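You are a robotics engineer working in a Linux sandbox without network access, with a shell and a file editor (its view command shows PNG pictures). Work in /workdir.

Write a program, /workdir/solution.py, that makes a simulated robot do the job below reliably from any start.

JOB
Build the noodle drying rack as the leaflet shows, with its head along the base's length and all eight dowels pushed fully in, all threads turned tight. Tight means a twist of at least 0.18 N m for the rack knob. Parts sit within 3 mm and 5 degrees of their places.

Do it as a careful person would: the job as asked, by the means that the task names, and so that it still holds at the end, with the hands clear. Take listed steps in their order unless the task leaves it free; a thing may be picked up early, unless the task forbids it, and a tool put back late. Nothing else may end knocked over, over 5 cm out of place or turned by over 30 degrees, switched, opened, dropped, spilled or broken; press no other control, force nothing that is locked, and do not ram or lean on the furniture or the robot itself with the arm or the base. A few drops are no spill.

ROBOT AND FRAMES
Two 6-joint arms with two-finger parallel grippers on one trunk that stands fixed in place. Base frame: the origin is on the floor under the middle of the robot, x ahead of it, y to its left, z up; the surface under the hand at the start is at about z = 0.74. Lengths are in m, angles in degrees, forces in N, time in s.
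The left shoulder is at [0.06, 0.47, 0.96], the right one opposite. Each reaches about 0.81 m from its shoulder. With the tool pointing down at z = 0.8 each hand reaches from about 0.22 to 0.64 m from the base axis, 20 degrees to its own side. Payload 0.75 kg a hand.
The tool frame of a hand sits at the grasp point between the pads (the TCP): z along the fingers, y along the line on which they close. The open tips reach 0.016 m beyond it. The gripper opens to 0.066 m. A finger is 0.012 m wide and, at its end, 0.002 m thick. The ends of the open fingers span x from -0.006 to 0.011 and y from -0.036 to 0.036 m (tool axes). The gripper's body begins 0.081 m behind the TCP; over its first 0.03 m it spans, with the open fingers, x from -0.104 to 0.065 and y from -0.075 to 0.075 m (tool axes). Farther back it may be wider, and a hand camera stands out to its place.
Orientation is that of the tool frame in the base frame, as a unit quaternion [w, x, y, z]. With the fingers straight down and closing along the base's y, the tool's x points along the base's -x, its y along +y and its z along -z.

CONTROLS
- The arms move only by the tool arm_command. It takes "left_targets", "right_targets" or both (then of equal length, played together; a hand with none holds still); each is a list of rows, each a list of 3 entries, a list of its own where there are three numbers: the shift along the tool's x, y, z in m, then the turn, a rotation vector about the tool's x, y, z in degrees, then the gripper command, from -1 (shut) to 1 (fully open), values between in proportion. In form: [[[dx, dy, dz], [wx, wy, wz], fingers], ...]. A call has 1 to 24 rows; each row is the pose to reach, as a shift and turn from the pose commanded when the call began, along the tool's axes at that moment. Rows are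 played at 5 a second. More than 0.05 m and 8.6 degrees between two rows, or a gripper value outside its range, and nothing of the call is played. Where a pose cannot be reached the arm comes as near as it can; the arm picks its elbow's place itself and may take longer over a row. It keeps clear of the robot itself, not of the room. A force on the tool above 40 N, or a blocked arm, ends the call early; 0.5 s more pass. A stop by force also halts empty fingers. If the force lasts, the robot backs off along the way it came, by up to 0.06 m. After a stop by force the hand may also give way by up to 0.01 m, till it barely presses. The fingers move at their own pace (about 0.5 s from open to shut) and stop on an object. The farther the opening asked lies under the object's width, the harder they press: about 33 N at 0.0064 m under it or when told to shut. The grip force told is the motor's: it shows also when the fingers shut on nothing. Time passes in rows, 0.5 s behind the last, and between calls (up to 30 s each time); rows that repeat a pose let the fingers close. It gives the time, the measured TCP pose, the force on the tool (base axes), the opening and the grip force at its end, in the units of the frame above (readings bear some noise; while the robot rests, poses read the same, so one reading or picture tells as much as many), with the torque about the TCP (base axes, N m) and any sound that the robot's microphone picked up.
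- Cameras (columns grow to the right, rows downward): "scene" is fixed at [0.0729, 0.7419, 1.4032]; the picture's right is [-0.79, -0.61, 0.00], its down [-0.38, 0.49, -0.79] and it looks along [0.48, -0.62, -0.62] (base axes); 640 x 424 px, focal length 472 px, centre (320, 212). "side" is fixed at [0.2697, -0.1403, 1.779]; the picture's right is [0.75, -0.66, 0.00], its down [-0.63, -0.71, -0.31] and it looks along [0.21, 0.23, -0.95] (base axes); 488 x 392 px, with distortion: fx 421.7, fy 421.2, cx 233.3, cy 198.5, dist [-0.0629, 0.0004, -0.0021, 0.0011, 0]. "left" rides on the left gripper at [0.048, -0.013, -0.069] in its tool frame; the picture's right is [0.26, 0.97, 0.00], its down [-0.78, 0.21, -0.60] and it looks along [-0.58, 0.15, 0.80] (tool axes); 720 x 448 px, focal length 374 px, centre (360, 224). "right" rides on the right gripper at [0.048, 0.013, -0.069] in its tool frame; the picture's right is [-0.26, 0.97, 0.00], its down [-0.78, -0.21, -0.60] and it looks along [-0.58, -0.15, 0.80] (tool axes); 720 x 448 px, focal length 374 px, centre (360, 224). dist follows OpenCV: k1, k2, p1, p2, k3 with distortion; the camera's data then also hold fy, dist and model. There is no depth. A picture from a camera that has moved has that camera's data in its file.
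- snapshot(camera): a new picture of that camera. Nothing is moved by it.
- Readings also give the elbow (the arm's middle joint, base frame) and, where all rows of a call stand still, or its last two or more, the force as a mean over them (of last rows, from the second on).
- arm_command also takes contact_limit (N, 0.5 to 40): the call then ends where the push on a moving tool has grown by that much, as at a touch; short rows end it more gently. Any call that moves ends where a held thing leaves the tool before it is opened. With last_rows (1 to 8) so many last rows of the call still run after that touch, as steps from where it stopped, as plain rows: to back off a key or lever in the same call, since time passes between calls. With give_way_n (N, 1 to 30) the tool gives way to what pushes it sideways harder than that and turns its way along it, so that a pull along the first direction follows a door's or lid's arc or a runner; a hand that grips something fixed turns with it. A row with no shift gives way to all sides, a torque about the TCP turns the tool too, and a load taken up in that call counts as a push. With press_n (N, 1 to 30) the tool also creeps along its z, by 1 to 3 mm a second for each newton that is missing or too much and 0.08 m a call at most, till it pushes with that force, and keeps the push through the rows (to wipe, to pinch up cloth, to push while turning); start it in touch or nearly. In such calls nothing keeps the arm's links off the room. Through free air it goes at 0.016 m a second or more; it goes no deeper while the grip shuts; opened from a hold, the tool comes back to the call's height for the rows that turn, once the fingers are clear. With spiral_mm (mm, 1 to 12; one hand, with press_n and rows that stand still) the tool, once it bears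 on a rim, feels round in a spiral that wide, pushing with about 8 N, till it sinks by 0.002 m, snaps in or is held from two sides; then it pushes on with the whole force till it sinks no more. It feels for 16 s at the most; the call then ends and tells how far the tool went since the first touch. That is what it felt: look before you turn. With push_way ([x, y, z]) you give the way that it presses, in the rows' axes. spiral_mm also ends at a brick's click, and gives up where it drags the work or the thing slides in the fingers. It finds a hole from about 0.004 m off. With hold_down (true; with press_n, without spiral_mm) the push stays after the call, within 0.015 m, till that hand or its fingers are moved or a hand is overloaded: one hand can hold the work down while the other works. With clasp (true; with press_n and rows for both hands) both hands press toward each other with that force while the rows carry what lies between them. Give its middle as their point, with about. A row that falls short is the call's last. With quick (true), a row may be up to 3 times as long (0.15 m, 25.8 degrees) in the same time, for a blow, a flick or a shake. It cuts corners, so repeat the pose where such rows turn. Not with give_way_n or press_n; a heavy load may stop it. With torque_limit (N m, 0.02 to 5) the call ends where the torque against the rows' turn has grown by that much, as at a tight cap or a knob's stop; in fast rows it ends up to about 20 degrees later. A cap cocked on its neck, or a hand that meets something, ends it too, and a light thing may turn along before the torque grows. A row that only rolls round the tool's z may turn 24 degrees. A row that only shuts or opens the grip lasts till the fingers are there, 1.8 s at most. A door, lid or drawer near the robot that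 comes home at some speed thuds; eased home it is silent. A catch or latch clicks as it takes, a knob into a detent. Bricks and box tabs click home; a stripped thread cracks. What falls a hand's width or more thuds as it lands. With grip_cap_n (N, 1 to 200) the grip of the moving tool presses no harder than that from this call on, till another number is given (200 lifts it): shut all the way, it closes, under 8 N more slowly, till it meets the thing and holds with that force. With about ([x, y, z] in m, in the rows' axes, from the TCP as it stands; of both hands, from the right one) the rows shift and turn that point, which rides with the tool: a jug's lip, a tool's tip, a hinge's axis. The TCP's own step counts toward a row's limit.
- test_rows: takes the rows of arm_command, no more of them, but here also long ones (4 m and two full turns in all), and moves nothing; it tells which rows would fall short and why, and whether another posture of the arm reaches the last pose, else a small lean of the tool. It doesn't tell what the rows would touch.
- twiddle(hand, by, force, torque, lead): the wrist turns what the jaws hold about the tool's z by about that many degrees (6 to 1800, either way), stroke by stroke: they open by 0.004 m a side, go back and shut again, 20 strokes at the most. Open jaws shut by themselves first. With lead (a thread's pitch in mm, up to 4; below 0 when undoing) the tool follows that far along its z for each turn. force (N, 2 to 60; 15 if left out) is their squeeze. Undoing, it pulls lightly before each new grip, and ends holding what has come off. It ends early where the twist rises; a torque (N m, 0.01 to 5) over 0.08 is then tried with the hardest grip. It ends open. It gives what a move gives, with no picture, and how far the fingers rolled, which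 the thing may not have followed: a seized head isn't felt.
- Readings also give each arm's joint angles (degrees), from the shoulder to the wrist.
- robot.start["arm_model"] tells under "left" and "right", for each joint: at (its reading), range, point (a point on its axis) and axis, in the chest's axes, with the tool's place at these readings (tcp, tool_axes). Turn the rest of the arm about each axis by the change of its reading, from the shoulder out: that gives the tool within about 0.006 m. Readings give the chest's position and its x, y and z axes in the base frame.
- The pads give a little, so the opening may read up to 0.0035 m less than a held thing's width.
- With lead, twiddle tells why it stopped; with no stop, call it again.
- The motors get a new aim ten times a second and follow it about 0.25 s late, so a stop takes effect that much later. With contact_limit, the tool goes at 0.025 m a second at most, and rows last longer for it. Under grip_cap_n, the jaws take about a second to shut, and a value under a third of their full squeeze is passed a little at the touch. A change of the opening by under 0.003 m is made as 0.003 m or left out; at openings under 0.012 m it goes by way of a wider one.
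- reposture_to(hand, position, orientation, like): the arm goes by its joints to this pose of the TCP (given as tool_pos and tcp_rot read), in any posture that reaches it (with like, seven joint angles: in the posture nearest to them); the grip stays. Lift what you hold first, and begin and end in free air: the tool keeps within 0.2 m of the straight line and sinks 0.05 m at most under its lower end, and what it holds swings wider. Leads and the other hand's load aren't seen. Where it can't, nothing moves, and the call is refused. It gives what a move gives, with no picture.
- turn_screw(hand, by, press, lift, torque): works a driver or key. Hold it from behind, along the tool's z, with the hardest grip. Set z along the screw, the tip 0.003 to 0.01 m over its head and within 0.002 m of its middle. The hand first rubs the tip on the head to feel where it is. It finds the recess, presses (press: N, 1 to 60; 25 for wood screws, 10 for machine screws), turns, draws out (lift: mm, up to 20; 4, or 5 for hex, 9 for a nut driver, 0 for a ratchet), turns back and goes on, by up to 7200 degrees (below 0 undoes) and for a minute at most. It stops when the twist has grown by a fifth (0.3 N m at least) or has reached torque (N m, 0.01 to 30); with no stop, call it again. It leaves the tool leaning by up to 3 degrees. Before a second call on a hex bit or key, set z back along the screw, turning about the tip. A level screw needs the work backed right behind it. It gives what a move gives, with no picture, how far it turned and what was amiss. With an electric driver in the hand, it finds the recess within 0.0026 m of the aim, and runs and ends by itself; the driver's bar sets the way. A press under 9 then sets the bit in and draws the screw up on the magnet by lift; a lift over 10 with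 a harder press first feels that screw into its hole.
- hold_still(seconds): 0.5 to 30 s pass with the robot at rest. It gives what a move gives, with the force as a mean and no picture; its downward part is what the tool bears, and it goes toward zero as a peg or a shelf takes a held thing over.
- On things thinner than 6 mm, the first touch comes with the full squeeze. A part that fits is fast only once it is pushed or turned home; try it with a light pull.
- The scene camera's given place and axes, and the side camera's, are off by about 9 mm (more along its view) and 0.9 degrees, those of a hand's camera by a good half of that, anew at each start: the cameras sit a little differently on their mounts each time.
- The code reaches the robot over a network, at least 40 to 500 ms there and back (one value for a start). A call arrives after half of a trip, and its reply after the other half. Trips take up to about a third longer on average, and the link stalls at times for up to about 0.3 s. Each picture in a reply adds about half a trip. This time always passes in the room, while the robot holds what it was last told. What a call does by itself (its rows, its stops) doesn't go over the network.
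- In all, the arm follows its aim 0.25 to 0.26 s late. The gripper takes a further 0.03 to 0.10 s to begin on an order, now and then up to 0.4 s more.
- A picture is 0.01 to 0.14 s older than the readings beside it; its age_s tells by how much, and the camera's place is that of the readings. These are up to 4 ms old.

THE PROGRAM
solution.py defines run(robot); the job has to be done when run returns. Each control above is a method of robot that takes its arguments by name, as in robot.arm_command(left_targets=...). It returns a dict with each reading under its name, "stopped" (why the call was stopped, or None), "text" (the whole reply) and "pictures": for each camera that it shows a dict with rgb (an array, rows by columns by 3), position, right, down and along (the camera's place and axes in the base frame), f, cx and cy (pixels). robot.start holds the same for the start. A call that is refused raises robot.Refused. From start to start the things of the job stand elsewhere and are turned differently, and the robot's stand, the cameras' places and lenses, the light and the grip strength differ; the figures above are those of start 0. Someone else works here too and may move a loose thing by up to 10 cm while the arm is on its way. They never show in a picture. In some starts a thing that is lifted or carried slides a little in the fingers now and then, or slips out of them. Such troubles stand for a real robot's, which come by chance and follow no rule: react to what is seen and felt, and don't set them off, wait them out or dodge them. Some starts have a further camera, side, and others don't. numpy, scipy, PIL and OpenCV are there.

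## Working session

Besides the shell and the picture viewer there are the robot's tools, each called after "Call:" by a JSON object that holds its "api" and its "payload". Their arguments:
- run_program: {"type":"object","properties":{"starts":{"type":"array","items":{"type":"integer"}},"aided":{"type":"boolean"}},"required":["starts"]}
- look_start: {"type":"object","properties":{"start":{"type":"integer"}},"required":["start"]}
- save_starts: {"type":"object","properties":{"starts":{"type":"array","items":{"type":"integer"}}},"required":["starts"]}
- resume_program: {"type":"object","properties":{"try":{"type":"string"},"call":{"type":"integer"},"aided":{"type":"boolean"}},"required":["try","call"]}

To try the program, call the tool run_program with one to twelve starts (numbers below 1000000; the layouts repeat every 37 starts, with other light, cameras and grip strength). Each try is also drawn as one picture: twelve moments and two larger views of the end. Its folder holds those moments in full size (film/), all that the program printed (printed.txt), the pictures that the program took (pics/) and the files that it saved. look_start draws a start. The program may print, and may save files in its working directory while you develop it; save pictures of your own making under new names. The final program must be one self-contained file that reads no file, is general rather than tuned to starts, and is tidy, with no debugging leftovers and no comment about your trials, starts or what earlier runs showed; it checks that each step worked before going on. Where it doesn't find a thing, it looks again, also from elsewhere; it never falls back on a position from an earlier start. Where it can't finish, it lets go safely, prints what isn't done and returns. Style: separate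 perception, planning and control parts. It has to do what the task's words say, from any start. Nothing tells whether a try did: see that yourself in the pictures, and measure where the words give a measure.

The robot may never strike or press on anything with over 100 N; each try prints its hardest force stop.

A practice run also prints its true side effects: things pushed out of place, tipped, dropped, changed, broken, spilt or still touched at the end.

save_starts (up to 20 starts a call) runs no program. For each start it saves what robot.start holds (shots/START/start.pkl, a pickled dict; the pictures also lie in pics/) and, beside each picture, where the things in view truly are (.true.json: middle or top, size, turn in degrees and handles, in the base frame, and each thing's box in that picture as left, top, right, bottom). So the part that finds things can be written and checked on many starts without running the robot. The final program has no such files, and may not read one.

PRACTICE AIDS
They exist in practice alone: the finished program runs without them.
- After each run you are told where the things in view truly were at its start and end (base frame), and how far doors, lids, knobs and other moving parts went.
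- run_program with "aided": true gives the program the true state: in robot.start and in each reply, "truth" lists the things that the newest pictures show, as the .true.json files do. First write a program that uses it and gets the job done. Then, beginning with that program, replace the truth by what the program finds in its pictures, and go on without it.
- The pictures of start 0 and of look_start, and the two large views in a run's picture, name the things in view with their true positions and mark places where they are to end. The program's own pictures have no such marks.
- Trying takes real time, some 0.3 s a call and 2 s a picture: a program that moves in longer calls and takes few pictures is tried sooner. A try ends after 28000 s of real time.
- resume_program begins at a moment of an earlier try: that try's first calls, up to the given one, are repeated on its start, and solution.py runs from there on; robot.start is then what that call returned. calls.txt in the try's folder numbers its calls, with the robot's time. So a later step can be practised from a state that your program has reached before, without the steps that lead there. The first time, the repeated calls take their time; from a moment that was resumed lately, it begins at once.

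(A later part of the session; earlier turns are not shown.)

```bash
cd /workdir/dev; cat src/e_planning.py
```

```text
# ================================================================================ planning

class Kinematics:
    """A six-joint arm with a spherical wrist, measured from the robot's arm model."""
    USED = [0, 1, 3, 4, 5, 6]
    STRAIGHTEST_ELBOW = 19.0

    def __init__(self, start, side):
        model = start['arm_model'][side]
        chest = np.array(start['chest position'])
        points = np.array(model['point'])[self.USED] + chest
        upper = points[2] - points[1]
        self.shoulder = points[1]
        self.sense = np.sign(model['axis'][0][2])
        self.upper, self.fore = norm(upper), norm(points[4] - points[2])
        self.hand = norm(np.array(model['tcp']) + chest - points[4])
        ahead = spin(2, self.sense * model['at'][0]) @ EX
        self.crank = np.degrees(np.arctan2(upper @ ahead, upper[2])) - model['at'][1]
        self.limits = np.array(model['range'], float)[self.USED]
        self.limits[2] = self.STRAIGHTEST_ELBOW, 150.0

    def chain(self, q):
        """The tool's pose, the elbow and the wrist."""
        q = np.moveaxis(np.asarray(q, float), -1, 0)
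        waist = spin(2, self.sense * q[0])
        elbow = self.shoulder + self.upper * (waist @ spin(1, q[1] + self.crank))[..., 2]
        R = waist @ spin(1, q[1] + q[2])
        wrist = elbow + self.fore * R[..., 2]
        R = R @ spin(2, self.sense * q[3]) @ spin(1, q[4]) @ spin(2, self.sense * q[5])
        return pose(R, wrist + self.hand * R[..., 2]), elbow, wrist

    def forward(self, q):
        return self.chain(q)[0]

    def inverse(self, T, near=np.zeros(6)):
        """Joint angles for tool poses, with the wrist turned as `near` has it. For a pose that
        is too far the arm is stretched straight, which lies outside the limits."""
        w = T[..., :3, 3] - self.hand * T[..., :3, 2] - self.shoulder
        cosine = np.clip((dot(w, w) - self.upper ** 2 - self.fore ** 2) / (2 * self.upper * self.fore), -1, 1)
        bend = np.arccos(cosine)
        lift = np.arctan2(norm(w[..., :2]), w[..., 2]) - np.arctan2(
            self.fore * np.sin(bend), self.upper + self.fore * cosine)
        M = np.swapaxes(spin(2, bearing(w)) @ spin(1, np.degrees(lift + bend)), -1, -2) @ T[..., :3, :3]
        twist = wrap(self.sense * bearing(M[..., :2, 2]) - near[3])
        flip = np.abs(twist) > 90
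        roll = self.sense * bearing(M[..., 2, :2] * [-1, 1]) + 180 * flip
        return np.stack([self.sense * bearing(w), np.degrees(lift) - self.crank, np.degrees(bend) + self.crank,
                         near[3] + wrap(twist, 180), angle_between(M[..., 2], EZ) * np.where(flip, -1, 1),
                         near[5] + wrap(roll - near[5])], -1)

    def room(self, q):
        """Degrees left to the nearest joint limit."""
        return np.minimum(q - self.limits[:, 0], self.limits[:, 1] - q).min(-1)

    def strain(self, q):
        """A cost that grows toward a stretched elbow, a straight wrist and the joint limits."""
        room = self.room(q)
        short = [(50 - q[..., 2]) / 15, (22 - np.abs(q[..., 4])) / 10, (15 - room) / 10,
                 (np.abs(q[..., 3]) - 60) / 20, (np.abs(q[..., 5]) - 110) / 50]
        return np.where(room > 2, (np.maximum(short, 0) ** 2).sum(0), np.inf)

    def jacobian(self, q):
        """The TCP's shift and turn (six columns) for a degree of each joint (six rows)."""
        return difference(self.forward(q + 0.01 * np.eye(6)), self.forward(q)) / 0.01

    def overhang(self, q):
        """A measure of the weight that the shoulder bears."""
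        T, elbow, wrist = self.chain(q)
        out = spin(2, self.sense * q[0]) @ EX
        return (0.85 * elbow + 0.95 * wrist + 0.45 * T[:3, 3] - 2.25 * self.shoulder) @ out

    def balls(self, q, carried):
        """The centres and radii of spheres that cover the arm and the spheres that its tool carries."""
        T, elbow, wrist = self.chain(q)
        links = [self.shoulder + (elbow - self.shoulder) * s for s in (0.6, 0.8, 1)]
        links += [elbow + (wrist - elbow) * s for s in (0.17, 0.34, 0.51, 0.68, 0.85)]
        radii = np.r_[[0.065] * 3, [0.045] * 5, carried[:, 3]]
        return np.concatenate([np.stack(links, -2), apply(T, carried[:, :3])], -2), radii


DECK = ((-0.5, -0.7, 0.0), (0.19, 0.7, 0.85))
PILLAR = ((-0.5, -0.2, 0.0), (0.0, 0.2, 2.0))
SIDE_BOUNDS = [((-1, 0.73, 0), (2, 2, 2)), ((-1, -2, 0), (2, -0.73, 2))]


class Clearance:
    """Tells for joint angles how far an arm, with its load, stays from everything else."""
    FAR = 0.045

    def __init__(self, arm, world, gap=None, loaded=True, alone=False):
        self.kin = arm.kin
        self.carried = self.cover(arm, world, gap, loaded)
        boxes = [(np.eye(4), box) for box in (DECK, PILLAR, *SIDE_BOUNDS, *world.keep_out())]
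        boxes += [(inv(thing.T), box) for thing in world.things if thing.holder is None for box in thing.shape.boxes]
        self.frames = np.array([frame for frame, _ in boxes])
        corners = np.array([box for _, box in boxes], float)
        self.centres, self.halves = corners.mean(1), (corners[:, 1] - corners[:, 0]) / 2
        outlines = apply(inv(self.frames), self.centres[:, None] + SIGNS * self.halves[:, None])
        self.lows, self.highs = outlines.min(1), outlines.max(1)
        other = world.other(arm)
        self.other = None if alone else other.kin.balls(other.joints(), self.cover(other, world, None, True))

    @staticmethod
    def cover(arm, world, gap, loaded):
        balls = [hand_balls(arm.gap() if gap is None else gap, arm.side)]
        for thing in world.things:
            if loaded and thing.holder is arm:
                load = thing.shape.balls()
                balls.append(np.c_[apply(thing.local, load[:, :3]), load[:, 3]])
        return np.vstack(balls)

    def lowest(self, q):
        centres, radii = self.kin.balls(np.array(q), self.carried)
        return (centres[..., 2] - radii).min()

    def __call__(self, q, floor=TABLE_Z):
        centres, radii = self.kin.balls(np.atleast_2d(q), self.carried)
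        free = np.minimum(centres[..., 2] - floor - radii, self.FAR)
        reach = radii[:, None] + self.FAR
        near = ((centres.min(0) - reach < self.highs[:, None]) & (centres.max(0) + reach > self.lows[:, None])).all(-1)
        for k in np.flatnonzero(near.any(1)):
            beyond = np.abs(apply(self.frames[k], centres[:, near[k]]) - self.centres[k]) - self.halves[k]
            apart = norm(np.maximum(beyond, 0)) + np.minimum(beyond.max(-1), 0)
            free[:, near[k]] = np.minimum(free[:, near[k]], apart - radii[near[k]])
        if self.other is not None:
            points, (others, sizes) = centres.reshape(-1, 3), self.other
            squared = dot(points, points)[:, None] - 2 * points @ others.T + dot(others, others)
            apart = (np.sqrt(np.maximum(squared, 0)) - sizes).min(1) - 0.012
            free = np.minimum(free, apart.reshape(free.shape) - radii)
        return free.min(-1)


def rate(arm, poses, clearance=None, least=0.002, wanted=0.01):
    """A cost for each tool pose; infinite where the arm cannot take it or would touch something."""
    q = arm.kin.inverse(poses.reshape(-1, 4, 4))
    cost = arm.kin.strain(q - arm.offsets)
    usable = np.flatnonzero(np.isfinite(cost)) if clearance else []
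    for i in range(0, len(usable), 200):
        k = usable[i:i + 200]
        free = clearance(q[k])
        cost[k] += np.where(free < least, np.inf, 2 * np.maximum(wanted - free, 0) / (wanted - least))
    return cost.reshape(poses.shape[:-2])


SWEEP_PER_DEGREE = np.radians([0.75, 0.75, 0.5, 0.22, 0.28, 0.13])


def ways_out(arm, q):
    """Postures in which the tool has been drawn back, raised, or both."""
    tool = arm.kin.forward(q)
    behind = unit(tool[:3, 2] * (1, 1, 0) - tool[:3, 0] * (1, 1, 0))
    back, up = grid((0, 0.05, 0.11), (0, 0.05, 0.11, 0.2))
    return arm.kin.inverse(shifted(tool, np.outer(up, EZ) - np.outer(back, behind))[1:], q)


def plan_route(arm, clearance, goal):
    """Corner postures of a free way to the goal, found in a lazily checked road map. It stays
    above the height of loose things, since they may have been moved."""
    start, wanted = arm.joints(), 0.025
    floor = np.clip(clearance.lowest([start, goal]) - 0.012, TABLE_Z, TABLE_Z + 0.03)
    ends = clearance([start, goal], floor) - 0.003

    def free(q):
        near_ends = [end + 0.08 * norm((q - at) * SWEEP_PER_DEGREE) for end, at in zip(ends, (start, goal))]
        return clearance(q, floor) > np.minimum(np.minimum(*near_ends), wanted)

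    def passable(a, b):
        return free(np.linspace(a, b, int(norm((b - a) * SWEEP_PER_DEGREE) / 0.012) + 2)).all()

    if passable(start, goal):
        return [goal]
    random = np.random.default_rng(0)
    exits = np.vstack([ways_out(arm, start), ways_out(arm, goal), park_posture(arm)])
    for count, wanted in ((30, wanted), (200, wanted), (300, wanted / 2)):
        between = start + (goal - start) * np.clip(random.uniform(-0.3, 1.3, (count, 1)), 0, 1)
        nodes = np.vstack([exits, between + random.uniform(0.1, 1.2, (count, 1)) * random.normal(
            (0, -12, 0, 0, 0, 0), (18, 15, 20, 15, 20, 15), (count, 6))])
        nodes = np.vstack([start, goal, nodes[(arm.kin.room(nodes - arm.offsets) > 3) & free(nodes)]])
        lengths = norm((nodes[:, None] - nodes) * SWEEP_PER_DEGREE) + 0.05
        checked = set()
        for _ in range(100 + count):
            before = dijkstra(lengths, indices=1, return_predecessors=True)[1]
            if before[0] < 0:
                break
            way = [0]
            while way[-1] != 1:
                way.append(before[way[-1]])
            for a, b in zip(way, way[1:]):
                if (a, b) not in checked and not passable(nodes[a], nodes[b]):
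                    lengths[[node for node in (a, b) if node > 1]] += 0.03
                    lengths[a, b] = lengths[b, a] = np.inf
                    break
                checked.add((a, b))
            else:
                return list(nodes[way[1:]])
    raise NoPlan(f'the {arm.side} arm finds no free way')


def park_posture(arm):
    return np.array([arm.kin.sense * np.sign(arm.kin.shoulder[1]) * 8, -25, 105, 0, 85, 0])


def view_poses(arm, centre, heading, dip, distance, angle, lean):
    """Tool poses from which the hand's camera sees a point, `angle` off the fingers' direction."""
    R = hand_axes(heading, 90 - dip - angle, lean)
    sight = unit(spin(1, -angle) @ EZ - 8 * arm.mount[1, 3] * EY)
    offset = sight * np.asarray(distance)[..., None] + arm.mount[:3, 3]
    return pose(R, centre - (R @ offset[..., None])[..., 0])


def plan_overviews(arm, world, centre, count, taken=()):
    """Postures that look at a point of the table and differ, as much as they can, from one
    another and from those already taken."""
    poses = view_poses(arm, centre, *grid(np.arange(-100, 101, 20), (40, 55, 70, 85), (0.3, 0.35, 0.4),
                                          (24, 30), (-25, 0, 25)))
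    q = arm.kin.inverse(poses[rate(arm, poses, Clearance(arm, world, FULL_GAP), 0.03, 0.04) < 1.5])
    if not len(q):
        return []

    def apart(others):
        return norm((q - np.array(others)[:, None]) / (0.5, 0.7, 1, 1, 1, 2))

    chosen = [] if len(taken) else [q[apart(q).mean(0).argmin()]]
    while len(chosen) < count:
        chosen.append(q[apart([*taken, *chosen]).min(0).argmax()])
    order = [arm.joints()]
    while chosen:
        order.append(chosen.pop(norm((np.array(chosen) - order[-1]) * SWEEP_PER_DEGREE).argmin()))
    return order[1:]


def plan_close_view(arm, world, centre, subjects, across, distance=0.18):
    """A posture from which the hand's camera sees much of the subjects around a point, looking as
    squarely as it can across the given directions. Also gives its line of sight."""
    poses = view_poses(arm, centre, *grid(np.arange(-135, 136, 15), (15, 25, 35, 50, 65, 80),
                                          distance * np.array([1, 1.25, 1.6]), (22,), (-20, 0, 20)))
    cameras, q = poses @ arm.mount, arm.kin.inverse(poses)
    sights = centre - cameras[:, :3, 3]
    cost = (rate(arm, poses) + 3 * ((unit(sights) @ np.transpose(across)) ** 2).sum(1) + 2 * norm(sights) / distance
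            + 1.5 * norm((q - arm.joints()) * SWEEP_PER_DEGREE))
    order = np.argsort(cost)[:np.isfinite(cost).sum()]
    clearance, fingers, marks = Clearance(arm, world, FULL_GAP), hand_shape(FULL_GAP), []
    for subject in subjects:
        points = apply(subject.T, subject.shape.edges[:, :3])
        points = points[norm(points - centre) < 0.1]
        near = [thing for thing in world.things if norm(thing.T[:3, 3] - centre) < 0.25 and thing is not subject]
        marks.append((points[::1 + len(points) // 30], [(t.shape, t.T) for t in near] + world.other(arm).hand()))
    rated = [(np.inf, 0)]
    for i in order:
        if cost[i] > min(rated)[0] - 1 and len(rated) > 5:
            break
        free, eye = clearance(q[i])[0], cameras[i, :3, 3]
        if free > 0.015:
            total = cost[i] + max(0.04 - free, 0) / 0.025
            for points, scene in marks:
                local = apply(inv(cameras[i]), points)
                reached = cast(scene + [(fingers, poses[i])], eye, unit(points - eye))[0]
                shown = (np.abs(local[:, :2]) < local[:, 2:] * (0.9, 0.56)).all(1) & (reached > norm(points - eye))
                total += 7 * (1 - shown.mean()) ** 2
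            rated.append((total, i))
    for _, i in sorted(rated[1:])[:5]:
        with suppress(NoPlan):
            plan_route(arm, clearance, q[i])
            return q[i], unit(sights[i])
    raise NoPlan(f'the {arm.side} hand finds no place to look from')


STAND_OFF, LIFT = 0.08, 0.06 * EZ
Grasp = namedtuple('Grasp', 'cost arm thing turn hold')


def hold_costs(arm, grip, poses, away, world=None):
    """The cost of each hold (last axis) on a part at each of the poses: for coming with open
    fingers, for holding it there and for taking it `away`. Without a world, only reach counts."""
    tools = poses[..., None, :, :] @ grip.holds
    near, far = world and Clearance(arm, world, grip.opening, False, True), world and Clearance(
        arm, world, FULL_GAP, False, True)
    return (rate(arm, tools, near, 0.001, 0.006) + 0.3 * rate(arm, backed(tools, STAND_OFF), far, 0.008, 0.02)
            + 0.5 * rate(arm, shifted(tools, away)))


def pick_costs(arm, thing, world):
    """The cost of each of a thing's turns (rows) with each hold (columns)."""
    grip = GRIPS[thing.shape]
    rolled = angle_between(grip.alike[:, :3, 2], EZ) / 40 if thing.shape is DOWEL else np.zeros(len(grip.alike))
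    return hold_costs(arm, grip, thing.T @ grip.alike, LIFT, world) + grip.costs + rolled[:, None] ** 2


def seating_costs(arm, seat, world=None):
    """The cost of each hold for bringing a part into a seat."""
    costs = hold_costs(arm, GRIPS[seat.shape], seat.place() @ seat.alike, -seat.hover * seat.way, world).min(0)
    return costs + (0 if arm.side in seat.sides else np.inf)


def plan_grasp(world, thing, seat):
    """The best arm and hold for bringing a thing to a seat."""
    grasps, grip = [], GRIPS[thing.shape]
    for arm in world.arms:
        cost = pick_costs(arm, thing, world) + seating_costs(arm, seat, world)
        i, j = np.unravel_index(cost.argmin(), cost.shape)
        grasps.append(Grasp(cost[i, j], arm, thing, grip.alike[i], grip.holds[j]))
    best = min(grasps, key=lambda grasp: grasp.cost)
    if best.cost == np.inf:
        raise NoPlan(f'no arm can both take the {thing.name} and fit it')
    return best


def plan_dowels(world, seats):
    """Shares out the loose dowels among seats that are filled in this order: each fitted dowel
    stands in the way of later picks. Gives the whole cost and the dowel for the first seat."""
    dowels, costs = world.loose(DOWEL), []
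    for i, seat in enumerate(seats):
        then = world.imagined(extra=[Thing(DOWEL, earlier.place()) for earlier in seats[:i]])
        own, other = sorted(world.arms, key=lambda arm: arm.side not in seat.sides)
        direct = [pick_costs(own, dowel, then).min() for dowel in dowels]
        costs.append([cost if cost < 15 else min(15 + pick_costs(other, dowel, then).min(), 100)
                      for cost, dowel in zip(direct, dowels)])
    rows, columns = linear_sum_assignment(costs)
    return np.array(costs)[rows, columns].sum(), dowels[columns[0]]


def plan_turn(world, thing, seat):
    """The turn in its seat that suits the arm best for a thing as it is held."""
    arm, tools = thing.holder, seat.place() @ seat.alike @ inv(thing.local)
    clearance = Clearance(arm, world, GRIPS[thing.shape].opening, False, True)
    cost = rate(arm, np.array([tools, backed(tools, 0.05), shifted(tools, -seat.hover * seat.way)]),
                clearance, 0.0, 0.006).sum(0)
    if thing.shape is DOWEL:
        cost += (np.abs(tools[:, 2, 1]) / 0.3) ** 2
    if cost.min() == np.inf or arm.side not in seat.sides:
        raise NoPlan(f'the {thing.name} cannot be fitted as it is held')
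    return seat.alike[cost.argmin()]


def gaps(shape, poses, things):
    """How far a shape at each pose (rows) stays from each thing (columns)."""
    low, high = np.min(shape.boxes, (0, 1)), np.max(shape.boxes, (0, 1))
    out = np.full((len(poses), len(things)), np.inf)
    for j, thing in enumerate(things):
        balls = thing.shape.balls()
        centres = apply(thing.T, balls[:, :3])
        low_lying = centres[:, 2] < TABLE_Z + 0.06
        if low_lying.any():
            local = apply(inv(poses), centres[low_lying])[..., :2]
            beyond = np.maximum(np.maximum(low[:2] - local, local - high[:2]), 0)
            out[:, j] = (norm(beyond) - balls[low_lying, 3]).min(1)
    return out


def plan_spot(world, thing, seat=None, reserved=()):
    """A grasp on a thing and a free spot for it on the table, from which it can be taken to its
    seat. `reserved` are things that stand for space to be kept free. A thing that is held
    keeps its hold."""
    shape, grip = thing.shape, GRIPS[thing.shape]
    x, y, yaw = grid(np.arange(0.3, 0.62, 0.025), np.arange(-0.48, 0.49, 0.03),
                     {KNOB: [0], POST: np.arange(0, 360, 30)}.get(shape, np.arange(0, 180, 30)))
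    spots = level(x, y, TABLE_Z + MIDDLE_HEIGHT[shape], yaw)
    around = world.imagined([thing])
    room = gaps(shape, spots, around.things + list(reserved)).min(1)
    usable = (room > 0.02) & (world.overhang(shape, spots) < -0.01)
    spots, room = spots[usable], room[usable]
    upright = grip.alike[grip.alike[:, 2, 2] > 0.999]
    reach = {arm: hold_costs(arm, grip, spots[:, None] @ upright, LIFT) for arm in world.arms}
    onward = np.maximum(0.06 - room, 0) / 0.02 + norm(spots[:, :2, 3] - thing.T[:2, 3])
    if seat:
        onward += np.min([(reach[arm].min(1) + grip.costs + seating_costs(arm, seat)).min(1) for arm in world.arms], 0)
    options = []
    for arm in [thing.holder] if thing.holder else world.arms:
        if thing.holder:
            picking, choices = np.zeros((1, 1)), inv(thing.local)[None]
            placing = rate(arm, spots[:, None, None] @ upright[:, None] @ choices)
        else:
            picking, choices, placing = pick_costs(arm, thing, world), grip.holds, reach[arm]
        cost = onward[:, None, None] + placing + picking.min(0)
        for i, k, j in zip(*np.unravel_index(np.argsort(cost, None)[:200], cost.shape)):
            options.append((Grasp(cost[i, k, j], arm, thing, grip.alike[picking[:, j].argmin()], choices[j]),
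                            spots[i] @ upright[k]))
    clearances = {arm: Clearance(arm, around, grip.opening, False, True) for arm in world.arms}
    for grasp, spot in sorted(options, key=lambda option: option[0].cost):
        tool = spot @ grasp.hold
        if np.isfinite(grasp.cost + rate(grasp.arm, np.array([tool, backed(tool, STAND_OFF)]),
                                         clearances[grasp.arm], 0.001).sum()):
            return grasp, spot
    raise NoPlan(f'there is no free spot for the {thing.name}')


def over_knob(arm, head, tilt=0.0):
    """The tool pointing down round the knob, its tips just clear of the head, its roll at zero."""
    tips = apply(head, 0.021 * EZ)
    return backed(pose(hand_axes(bearing(tips - arm.kin.shoulder), tilt), tips), 0.016)


def before_knob(arm, head):
    return backed(over_knob(arm, head, 12), 0.045)


def twisting_cost(arm, head, margin=0.0):
    tool = over_knob(arm, head)
    return rate(arm, shifted(tool, margin * unit(tool[..., :3, 3] - arm.kin.shoulder)))


BACKING_OPENING = 0.026
BACKING_TILTS, BACKING_LEANS = grid((38, 31), (0, -10, 10))


def backing_poses(seat):
    """Tool poses that set the fingertips on the head on either side of the hole opposite a seat."""
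    R = hand_axes(0, BACKING_TILTS, BACKING_LEANS)
    opposite = seat.place() @ pose(spin(2, 180), (DOWEL_HALF - HOLE_DEPTH + 2 * HEAD_HALF_WIDTH, 0, 0))
    return opposite[..., None, :, :] @ pose(R, -R @ (-0.004, 0, 0.016))


def plan_backing(world, arm, seat):
    """Which of the backing poses suits the arm best."""
    poses = shifted(backing_poses(seat), 0.004 * seat.way)
    clearance = Clearance(arm, world, BACKING_OPENING)
    cost = rate(arm, np.array([poses, backed(poses, 0.04)]), clearance, -0.002, 0.003).sum(0)
    cost += np.abs(BACKING_LEANS) / 30 + (38 - BACKING_TILTS) / 20
    if cost.min() == np.inf:
        raise NoPlan(f'the {arm.side} hand cannot hold the head against the push')
    return cost.argmin()


def station_costs(world, stations):
    """How hard it is for the arms to build the rest of the rack with the base at each pose."""
    head = Thing(HEAD, stations @ POST_ON_BASE @ HEAD_ON_POST)
    cost = 1.5 * np.min([twisting_cost(arm, head.T, 0.008) for arm in world.arms], 0)
    for part in world.loose(HEAD):
        cost += np.min([(hold_costs(arm, GRIPS[HEAD], head.T[:, None] @ HALF_TURNS, 0.06 * EZ).min(1)
                         + np.minimum(pick_costs(arm, part, world).min(0), 3)).min(1) for arm in world.arms], 0)
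    for (face, arm), along in product(zip((1, -1), world.arms), HOLES_ALONG_HEAD[::3]):
        seat = dowel_seat(head, face, along)
        tools = np.array([seat.place(), seat.place(seat.hover + 0.03)]) @ GRIPS[DOWEL].holds[0]
        cost += 0.3 * rate(arm, tools).sum(0) + 0.5 * rate(world.other(arm), backing_poses(seat)).min(1)
    return cost


def finished_rack(base):
    head = Thing(HEAD, base @ POST_ON_BASE @ HEAD_ON_POST)
    return [Thing(BASE, base), Thing(POST, base @ POST_ON_BASE), head] + [
        Thing(DOWEL, dowel_seat(head, face, along).place()) for face, along in product((1, -1), HOLES_ALONG_HEAD)]


def slides(start, goal):
    """Ways for the base over the table: it turns all along, late or early."""
    s = np.linspace(0, 1, 17)
    shift, turn = goal[:3, 3] - start[:3, 3], wrap(yaw_of(goal) - yaw_of(start), 180)
    for whole in [turn] + [turn - 180 * np.sign(turn)] * bool(abs(turn) > 60):
        for moved, turned in ((s, s), (1 - (1 - s) ** 2, s ** 2), (1 - (1 - s) ** 4, s ** 4), (s ** 2, 1 - (1 - s) ** 2)):
            yield level(*(start[:3, 3] + np.outer(moved, shift)).T, yaw_of(start) + whole * turned)


def plan_slide(world, way):
    """The grasp on the standing post that takes the base farthest along a way, and that part of it."""
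    grip, post = POST_AS_HANDLE, world.one(POST)
    posts, best = way @ POST_ON_BASE, (np.inf, None, 0)
    for arm in world.arms:
        tools = posts[:, None, None] @ grip.alike[:, None] @ grip.holds
        around = Clearance(arm, world.imagined(world.fitted), grip.opening, False, True)
        along = rate(arm, tools, around, 0.008, 0.02)
        bends = arm.kin.inverse(tools)
        along[1:][np.abs(np.diff(bends, axis=0)).max(-1) > 40] = np.inf
        cost = (hold_costs(arm, grip, post.T @ grip.alike, 0 * EZ, world) + grip.costs + np.maximum.accumulate(along)
                + 0.3 * rate(arm, backed(tools, 0.06)) + 12 * np.linspace(1, 0, len(way))[:, None, None])
        cost[:-1] += 1
        k, i, j = np.unravel_index(cost.argmin(), cost.shape)
        if cost[k, i, j] < best[0] and k > 0:
            best = cost[k, i, j], Grasp(cost[k, i, j], arm, post, grip.alike[i], grip.holds[j]), k
    return best[1], way[:best[2] + 1]


def plan_station(world, reluctance):
    """A way for the base to a pose where the arms can finish the rack, and the parts that lie in
    that way. The way is None if a move would not gain more than the reluctance."""
    base = world.one(BASE)
    x, y, yaw = grid(np.arange(0.35, 0.5, 0.01), np.arange(-0.14, 0.141, 0.014), np.arange(-45, 46, 9))
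    here = level(*base.T[:3, 3], yaw_of(base.T))
    stations = np.concatenate([here[None], level(x, y, here[2, 3], yaw)])
    movable, fixed = world.loose(HEAD, KNOB), world.loose(DOWEL, REST, LEAFLET)
    allowed = np.minimum(gaps(BASE, here[None], fixed)[0] - 0.004, 0.012)
    reached = np.array([min(pick_costs(arm, part, world).min() for arm in world.arms) < np.inf for part in movable])
    margins, tolls = np.where(reached, 0.022, 0.0), np.where(reached, 0.6, 3.0)

    def crowding(poses):
        room = gaps(BASE, poses, fixed)
        blocked = (room < allowed).any(1) | (world.overhang(BASE, poses) > 0.012)
        return np.where(blocked, np.inf, np.maximum(0.03 - room.min(1), 0) / 0.02)

    def hindering(poses):
        return gaps(BASE, poses, movable) < margins

    costs = station_costs(world, stations) + crowding(stations)
    costs[1:] += reluctance + np.abs(wrap(yaw - yaw_of(here), 180)) / 90
    costs[1:][world.overhang(BASE, stations[1:]) > -0.005] = np.inf
    bound = costs + np.r_[0, hindering(stations[1:]) @ tolls]
    best = np.inf, None, []
    for i in np.argsort(bound)[:40]:
        if bound[i] >= best[0] - 0.2:
            break
        built = world.imagined(world.fitted + movable, finished_rack(stations[i]))
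        cost = costs[i] + sum(0.3 * min(15, *(pick_costs(arm, dowel, built).min() for arm in world.arms))
                              for dowel in sorted(world.loose(DOWEL), key=lambda d: norm(d.T[:3, 3] - stations[i, :3, 3]))[:2])
        if i == 0:
            best = min(best, (cost, None, []), key=lambda option: option[0])
            continue
        for way in sorted(slides(here, stations[i]), key=lambda way: crowding(way).max())[:2]:
            hits = hindering(way[1:]).any(0)
            in_the_way = [part for part, hit in zip(movable, hits) if hit]
            total = cost + 0.5 * crowding(way).max() + hits @ tolls
            grasp = total < best[0] and plan_slide(world.imagined(in_the_way), way)[0]
            if grasp and total + 0.2 * grasp.cost < best[0]:
                best = total + 0.2 * grasp.cost, way, in_the_way
    if best[0] == np.inf:
        raise NoPlan('there is no place for the base where the arms can finish the rack')
    return best[1:]
```

```bash
cd /workdir/dev; cat src/f_control.py
```

```text
# ================================================================================ control

class Stopped(Trouble):
    """The robot ended a move early."""


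class Link:
    """Passes calls to the robot and keeps its latest readings."""

    def __init__(self, robot):
        self.robot, self.readings = robot, robot.start

    def call(self, name, **arguments):
        try:
            reply = getattr(self.robot, name)(**arguments)
        except self.robot.Refused as refusal:
            raise Trouble(f'the robot refused {name}: {refusal}') from refusal
        if 'left_tool_pos' in reply:
            self.readings = reply
        return reply


class Arm:
    """One arm. Joint angles and poses are the calibrated ones, unless they are called motor
    angles or aims."""
    STIFFNESS = np.array([2.55, 4.0, 5.5, 1.45, 2.7, 0.165])

    def __init__(self, link, side):
        self.link, self.side = link, side
        self.kin = Kinematics(link.robot.start, side)
        self.offsets, self.mount = np.zeros(6), CAMERA_MOUNT[side]
        self.opening, self.aim, self.trim = FULL_GAP, None, np.zeros(6)

    def reading(self, name):
        return self.link.readings[f'{self.side}_{name}']

    def motors(self):
        told = np.array(self.reading('joint angles'))[Kinematics.USED]
        w, x, y, z = self.reading('tcp_rot')
        fine = self.kin.inverse(pose(Rotation.from_quat([x, y, z, w]).as_matrix(), self.reading('tool_pos')), told)
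        return fine if np.abs(fine - told).max() < 1 else told

    def joints(self):
        return self.motors() + self.offsets

    def tool(self):
        return self.kin.forward(self.joints())

    def gap(self):
        return self.reading('finger_gap')

    def hand(self):
        return [(hand_shape(self.gap()), self.tool())]

    def grips(self, width):
        return width - 0.0065 < self.gap() < width + 0.003

    def picture(self):
        return self.link.call('snapshot', camera=self.side)['pictures'][self.side]

    def solve(self, T, near=None):
        q = self.kin.inverse(T, self.joints() if near is None else near)
        if self.kin.room(q - self.offsets) < -2:
            raise NoPlan(f'the {self.side} arm cannot reach a pose that it needs')
        return q

    def aim_for(self, q, way=0, force=np.zeros(3)):
        """The aim that brings the soft joints to q against sag and friction, moving each the
        given way (-1 to 1), with the TCP exerting a force."""
        overhang = self.kin.overhang(q)
        sag = np.array([0, -0.13 - 1.52 * overhang, -0.34, 0, 0, 0]) + self.trim
        friction = np.array([0.155, 0.48 + 0.76 * overhang, 0.38, 0.18, 0.17, 0.14])
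        torques = np.degrees(self.kin.jacobian(q)[:, :3] @ force)
        return q - self.offsets + sag + way * friction + torques / self.STIFFNESS

    def anchor(self):
        """Rows count from the commanded pose, which no reading tells: this sets it."""
        aim = self.aim_for(self.joints())
        T = self.kin.forward(aim)
        x, y, z, w = Rotation.from_matrix(T[:3, :3]).as_quat().tolist()
        self.link.call('reposture_to', hand=self.side, position=T[:3, 3].tolist(), orientation=[w, x, y, z],
                       like=np.insert(aim, 2, 0).tolist())
        self.aim = aim

    def spaced(self, aims):
        """The aims, with more between them where a row would be too long."""
        out, last = [], self.aim
        for aim in aims:
            for count in range(1, 200):
                steps = np.linspace(last, aim, count + 1)
                d = difference(self.kin.forward(steps[1:]), self.kin.forward(steps[:-1]))
                only_roll = np.abs(aim - last)[:5].max() < 1e-6
                turn = np.abs(aim - last).max() / count / 22 if only_roll else max(
                    norm(d[:, 3:]).max() / 8, np.abs(aim - last).max() / count / 12)
                if norm(d[:, :3]).max() < 0.042 and turn < 1:
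                    break
            out += list(steps[1:])
            last = aim
        return out

    def rows(self, aims):
        steps = inv(self.kin.forward(self.aim)) @ self.kin.forward(aims)
        fingers = float(np.clip(2 * self.opening / FULL_GAP - 1, -1, 1))
        return [[D[:3, 3].tolist(), rotvec(D[:3, :3]).tolist(), fingers] for D in steps]

    def send(self, aims, **options):
        aims = self.spaced(aims)
        for i in range(0, len(aims), 24):
            command({self: aims[i:i + 24]}, **options)

    def follow(self, path, in_touch=False, pause=0, force=np.zeros(3)):
        """Moves through joint angles, then eases the aim so that the joints rest at the last.
        In free air, what the joints fall short trims later aims."""
        before = last = self.joints()
        way, aims = np.zeros(6), []
        for q in path:
            moved = np.abs(q - last) > 0.03
            way, last = np.where(moved, np.sign(q - last), way), np.where(moved, q, last)
            aims += [self.aim_for(q, way, force)] * (1 + pause)
        self.send(aims + [aims[-1]] * (3 - pause) + [self.aim_for(path[-1], 0.3 * way, force)])
        short = path[-1] - self.joints()
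        if not in_touch and np.abs(short).max() < 2.5:
            gain = 0.4 + 0.03 * min(np.abs(path[-1] - before).max(), 10)
            self.trim = np.clip(self.trim + gain * np.clip(short, -0.8, 0.8) * np.abs(way), -1.5, 1.5)

    def straight(self, T, step=0.02):
        """Joint angles along the straight way to a pose."""
        q, here = self.joints(), self.tool()
        d = difference(T, here)
        count = int(max(norm(d[:3]) / step, norm(d[3:]) / min(6, 300 * step))) + 1
        path = []
        for i in range(count):
            q = self.solve(nudged(here, d * (i + 1) / count), q)
            path.append(q)
        return path

    def glide(self, T, step=0.02, in_touch=False):
        self.follow(self.straight(T, step), in_touch)

    def short_of(self, T):
        return T[:3, 3] - self.tool()[:3, 3]

    def settle(self, T, tolerance=0.0006, step=0.01, loose=np.zeros(3)):
        """Goes to a pose and corrects till it is there; along `loose` it may be further off."""
        for attempt in range(9):
            d = difference(T, self.tool())
            miss = d[:3] - 0.7 * (d[:3] @ loose) * loose
            if max(norm(miss), norm(d[3:]) / 1000) < tolerance * (1 + 0.08 * attempt):
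                return
            self.glide(T, step)
        if norm(self.short_of(T)) > 0.003 + tolerance:
            raise Trouble(f'the {self.side} hand does not get to its place')

    def relax(self):
        """Stops pressing on whatever the hand touches."""
        aim = self.aim_for(self.joints())
        self.send([(self.aim + aim) / 2, aim, aim])

    def set_opening(self, opening):
        self.opening = opening
        self.send([self.aim] * 3)

    def rolled(self):
        """The last joint's angle, counted clockwise as seen along the fingers."""
        return self.kin.sense * self.motors()[5]

    def roll(self, angle, **options):
        """Turns the last joint alone, to such an angle."""
        self.send([np.r_[self.aim[:5], self.kin.sense * angle]] * 3, **options)


def command(aims, **options):
    """Plays lists of aims, one for each arm given."""
    link = next(iter(aims)).link
    reply = link.call('arm_command', **{f'{arm.side}_targets': arm.rows(aims[arm]) for arm in aims}, **options)
    for arm in aims:
        arm.aim = aims[arm][-1]
    if reply['stopped']:
        for arm in aims:
            arm.anchor()
        raise Stopped(f"a move was stopped: {reply['stopped']}")


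def drag(arm, tools):
    """Takes something that rubs on the table through tool poses. The hand presses it down a
    little and makes up for the lag as it goes."""
    path, lag = [arm.joints()], np.zeros(6)
    for tool in tools[1:]:
        path.append(arm.solve(tool, path[-1]))
    for stretch in np.array_split(path[1:], len(path) // 5 + 1) + [np.array(path[-1:])]:
        arm.follow(stretch + lag, in_touch=True, pause=1, force=-3 * EZ)
        lag = np.clip(lag + 0.7 * (stretch[-1] - arm.joints()), -2.5, 2.5)


def wiggle(arm, radius):
    """Presses down lightly and circles, so that a part that has caught on a rim slides in."""
    here = arm.tool()
    circles = [nudged(here, np.r_[radius * spin(2, angle)[:, 0], 0, 0, 600 * radius * np.sin(np.radians(angle / 2))])
               for angle in range(0, 721, 60)]
    arm.follow([arm.solve(T) for T in (*circles, here)], in_touch=True, force=-6 * EZ)


def press_between(pusher, backer, way, travel, entry):
    """One hand pushes along `way` by about `travel`, till it meets a firm stop, while the other
    holds against it. The force rises in small steps, equal on both sides, and each hand is steered
    to stay on its line. Unless a moderate force gains the `entry` part of the travel, the hands
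    give up."""
    arms, signs = (pusher, backer), (1, -1)
    starts = [arm.tool() for arm in arms]
    steering, force, balance, closed, stalls = np.zeros((2, 6)), 0.0, 0.0, 0.0, 0

    def aims(share):
        goals = [arm.solve(T) for arm, T in zip(arms, (shifted(starts[0], closed * way), starts[1]))]
        ahead = np.clip(20 * (pusher.solve(shifted(pusher.tool(), 0.002 * way)) - pusher.joints()), -1, 1)
        return [arm.aim_for(q, share * ahead * (sign > 0), share * (sign * force - balance) * way) + share * steer
                for arm, q, sign, steer in zip(arms, goals, signs, steering)]

    for _ in range(40):
        shorts = np.array([difference(start, arm.tool()) for arm, start in zip(arms, starts)])
        along = shorts[:, :3] @ way
        gained, closed = along[1] - along[0] - closed, along[1] - along[0]
        stalls = stalls + 1 if gained < 0.0005 else 0
        at_stop = stalls >= 2 and force >= (15 if closed > travel - 0.003 else 24)
        if at_stop or closed > travel + 0.008 or stalls and force >= 12 and closed < entry:
            break
        if gained < 0.0015:
            force = min(force + 3, 24)
        balance -= 200 * (along[1] + gained / 2)
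        shorts[:, :3] -= np.outer(along, way)
        steering += [0.5 * np.linalg.lstsq(arm.kin.jacobian(arm.joints()).T, short, 1e-6)[0]
                     for arm, short in zip(arms, shorts)]
        steering = np.clip(steering, -1.5, 1.5)
        command({arm: [(arm.aim + aim) / 2, aim, aim] for arm, aim in zip(arms, aims(1))})
    command(dict(zip(arms, zip(*[aims(share) for share in (0.8, 0.6, 0.4, 0.2, 0, 0)]))))


def regrip(arm, q, opening, angle):
    """Opens the fingers, rolls the hand to an angle and grips again at the posture q, pressing
    down a little so that a thread takes."""
    def bear_down(force):
        arm.send([np.r_[arm.aim_for(q, 0, -force * EZ)[:5], arm.aim[5]]] * 3)

    bear_down(0)
    arm.set_opening(opening)
    arm.roll(angle)
    arm.trim[:5] += 0.3 * (q - arm.joints())[:5]
    bear_down(0)
    arm.set_opening(0)
    bear_down(5)


def twist_loose(arm, q, opening):
    """Turns what lies between the fingers anticlockwise by three strokes."""
    for _ in range(3):
        regrip(arm, q, opening, 140)
        arm.roll(-150)


def twist_tight(arm, q, opening):
    """Turns what lies between the fingers clockwise, stroke by stroke, till it resists a twist of
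    about 0.3 N m. The wrist's lag behind its aim tells the twist."""
    lag = 0.33 / Arm.STIFFNESS[5]
    for _ in range(15):
        regrip(arm, q, opening, -150)
        try:
            arm.roll(140, torque_limit=0.2)
        except Stopped:
            for _ in range(8):
                asked = arm.rolled() + 1.3 * lag
                arm.roll(asked)
                if asked - arm.rolled() > lag:
                    arm.roll(arm.rolled())
                    return
    raise Trouble('the knob does not get tight')
```

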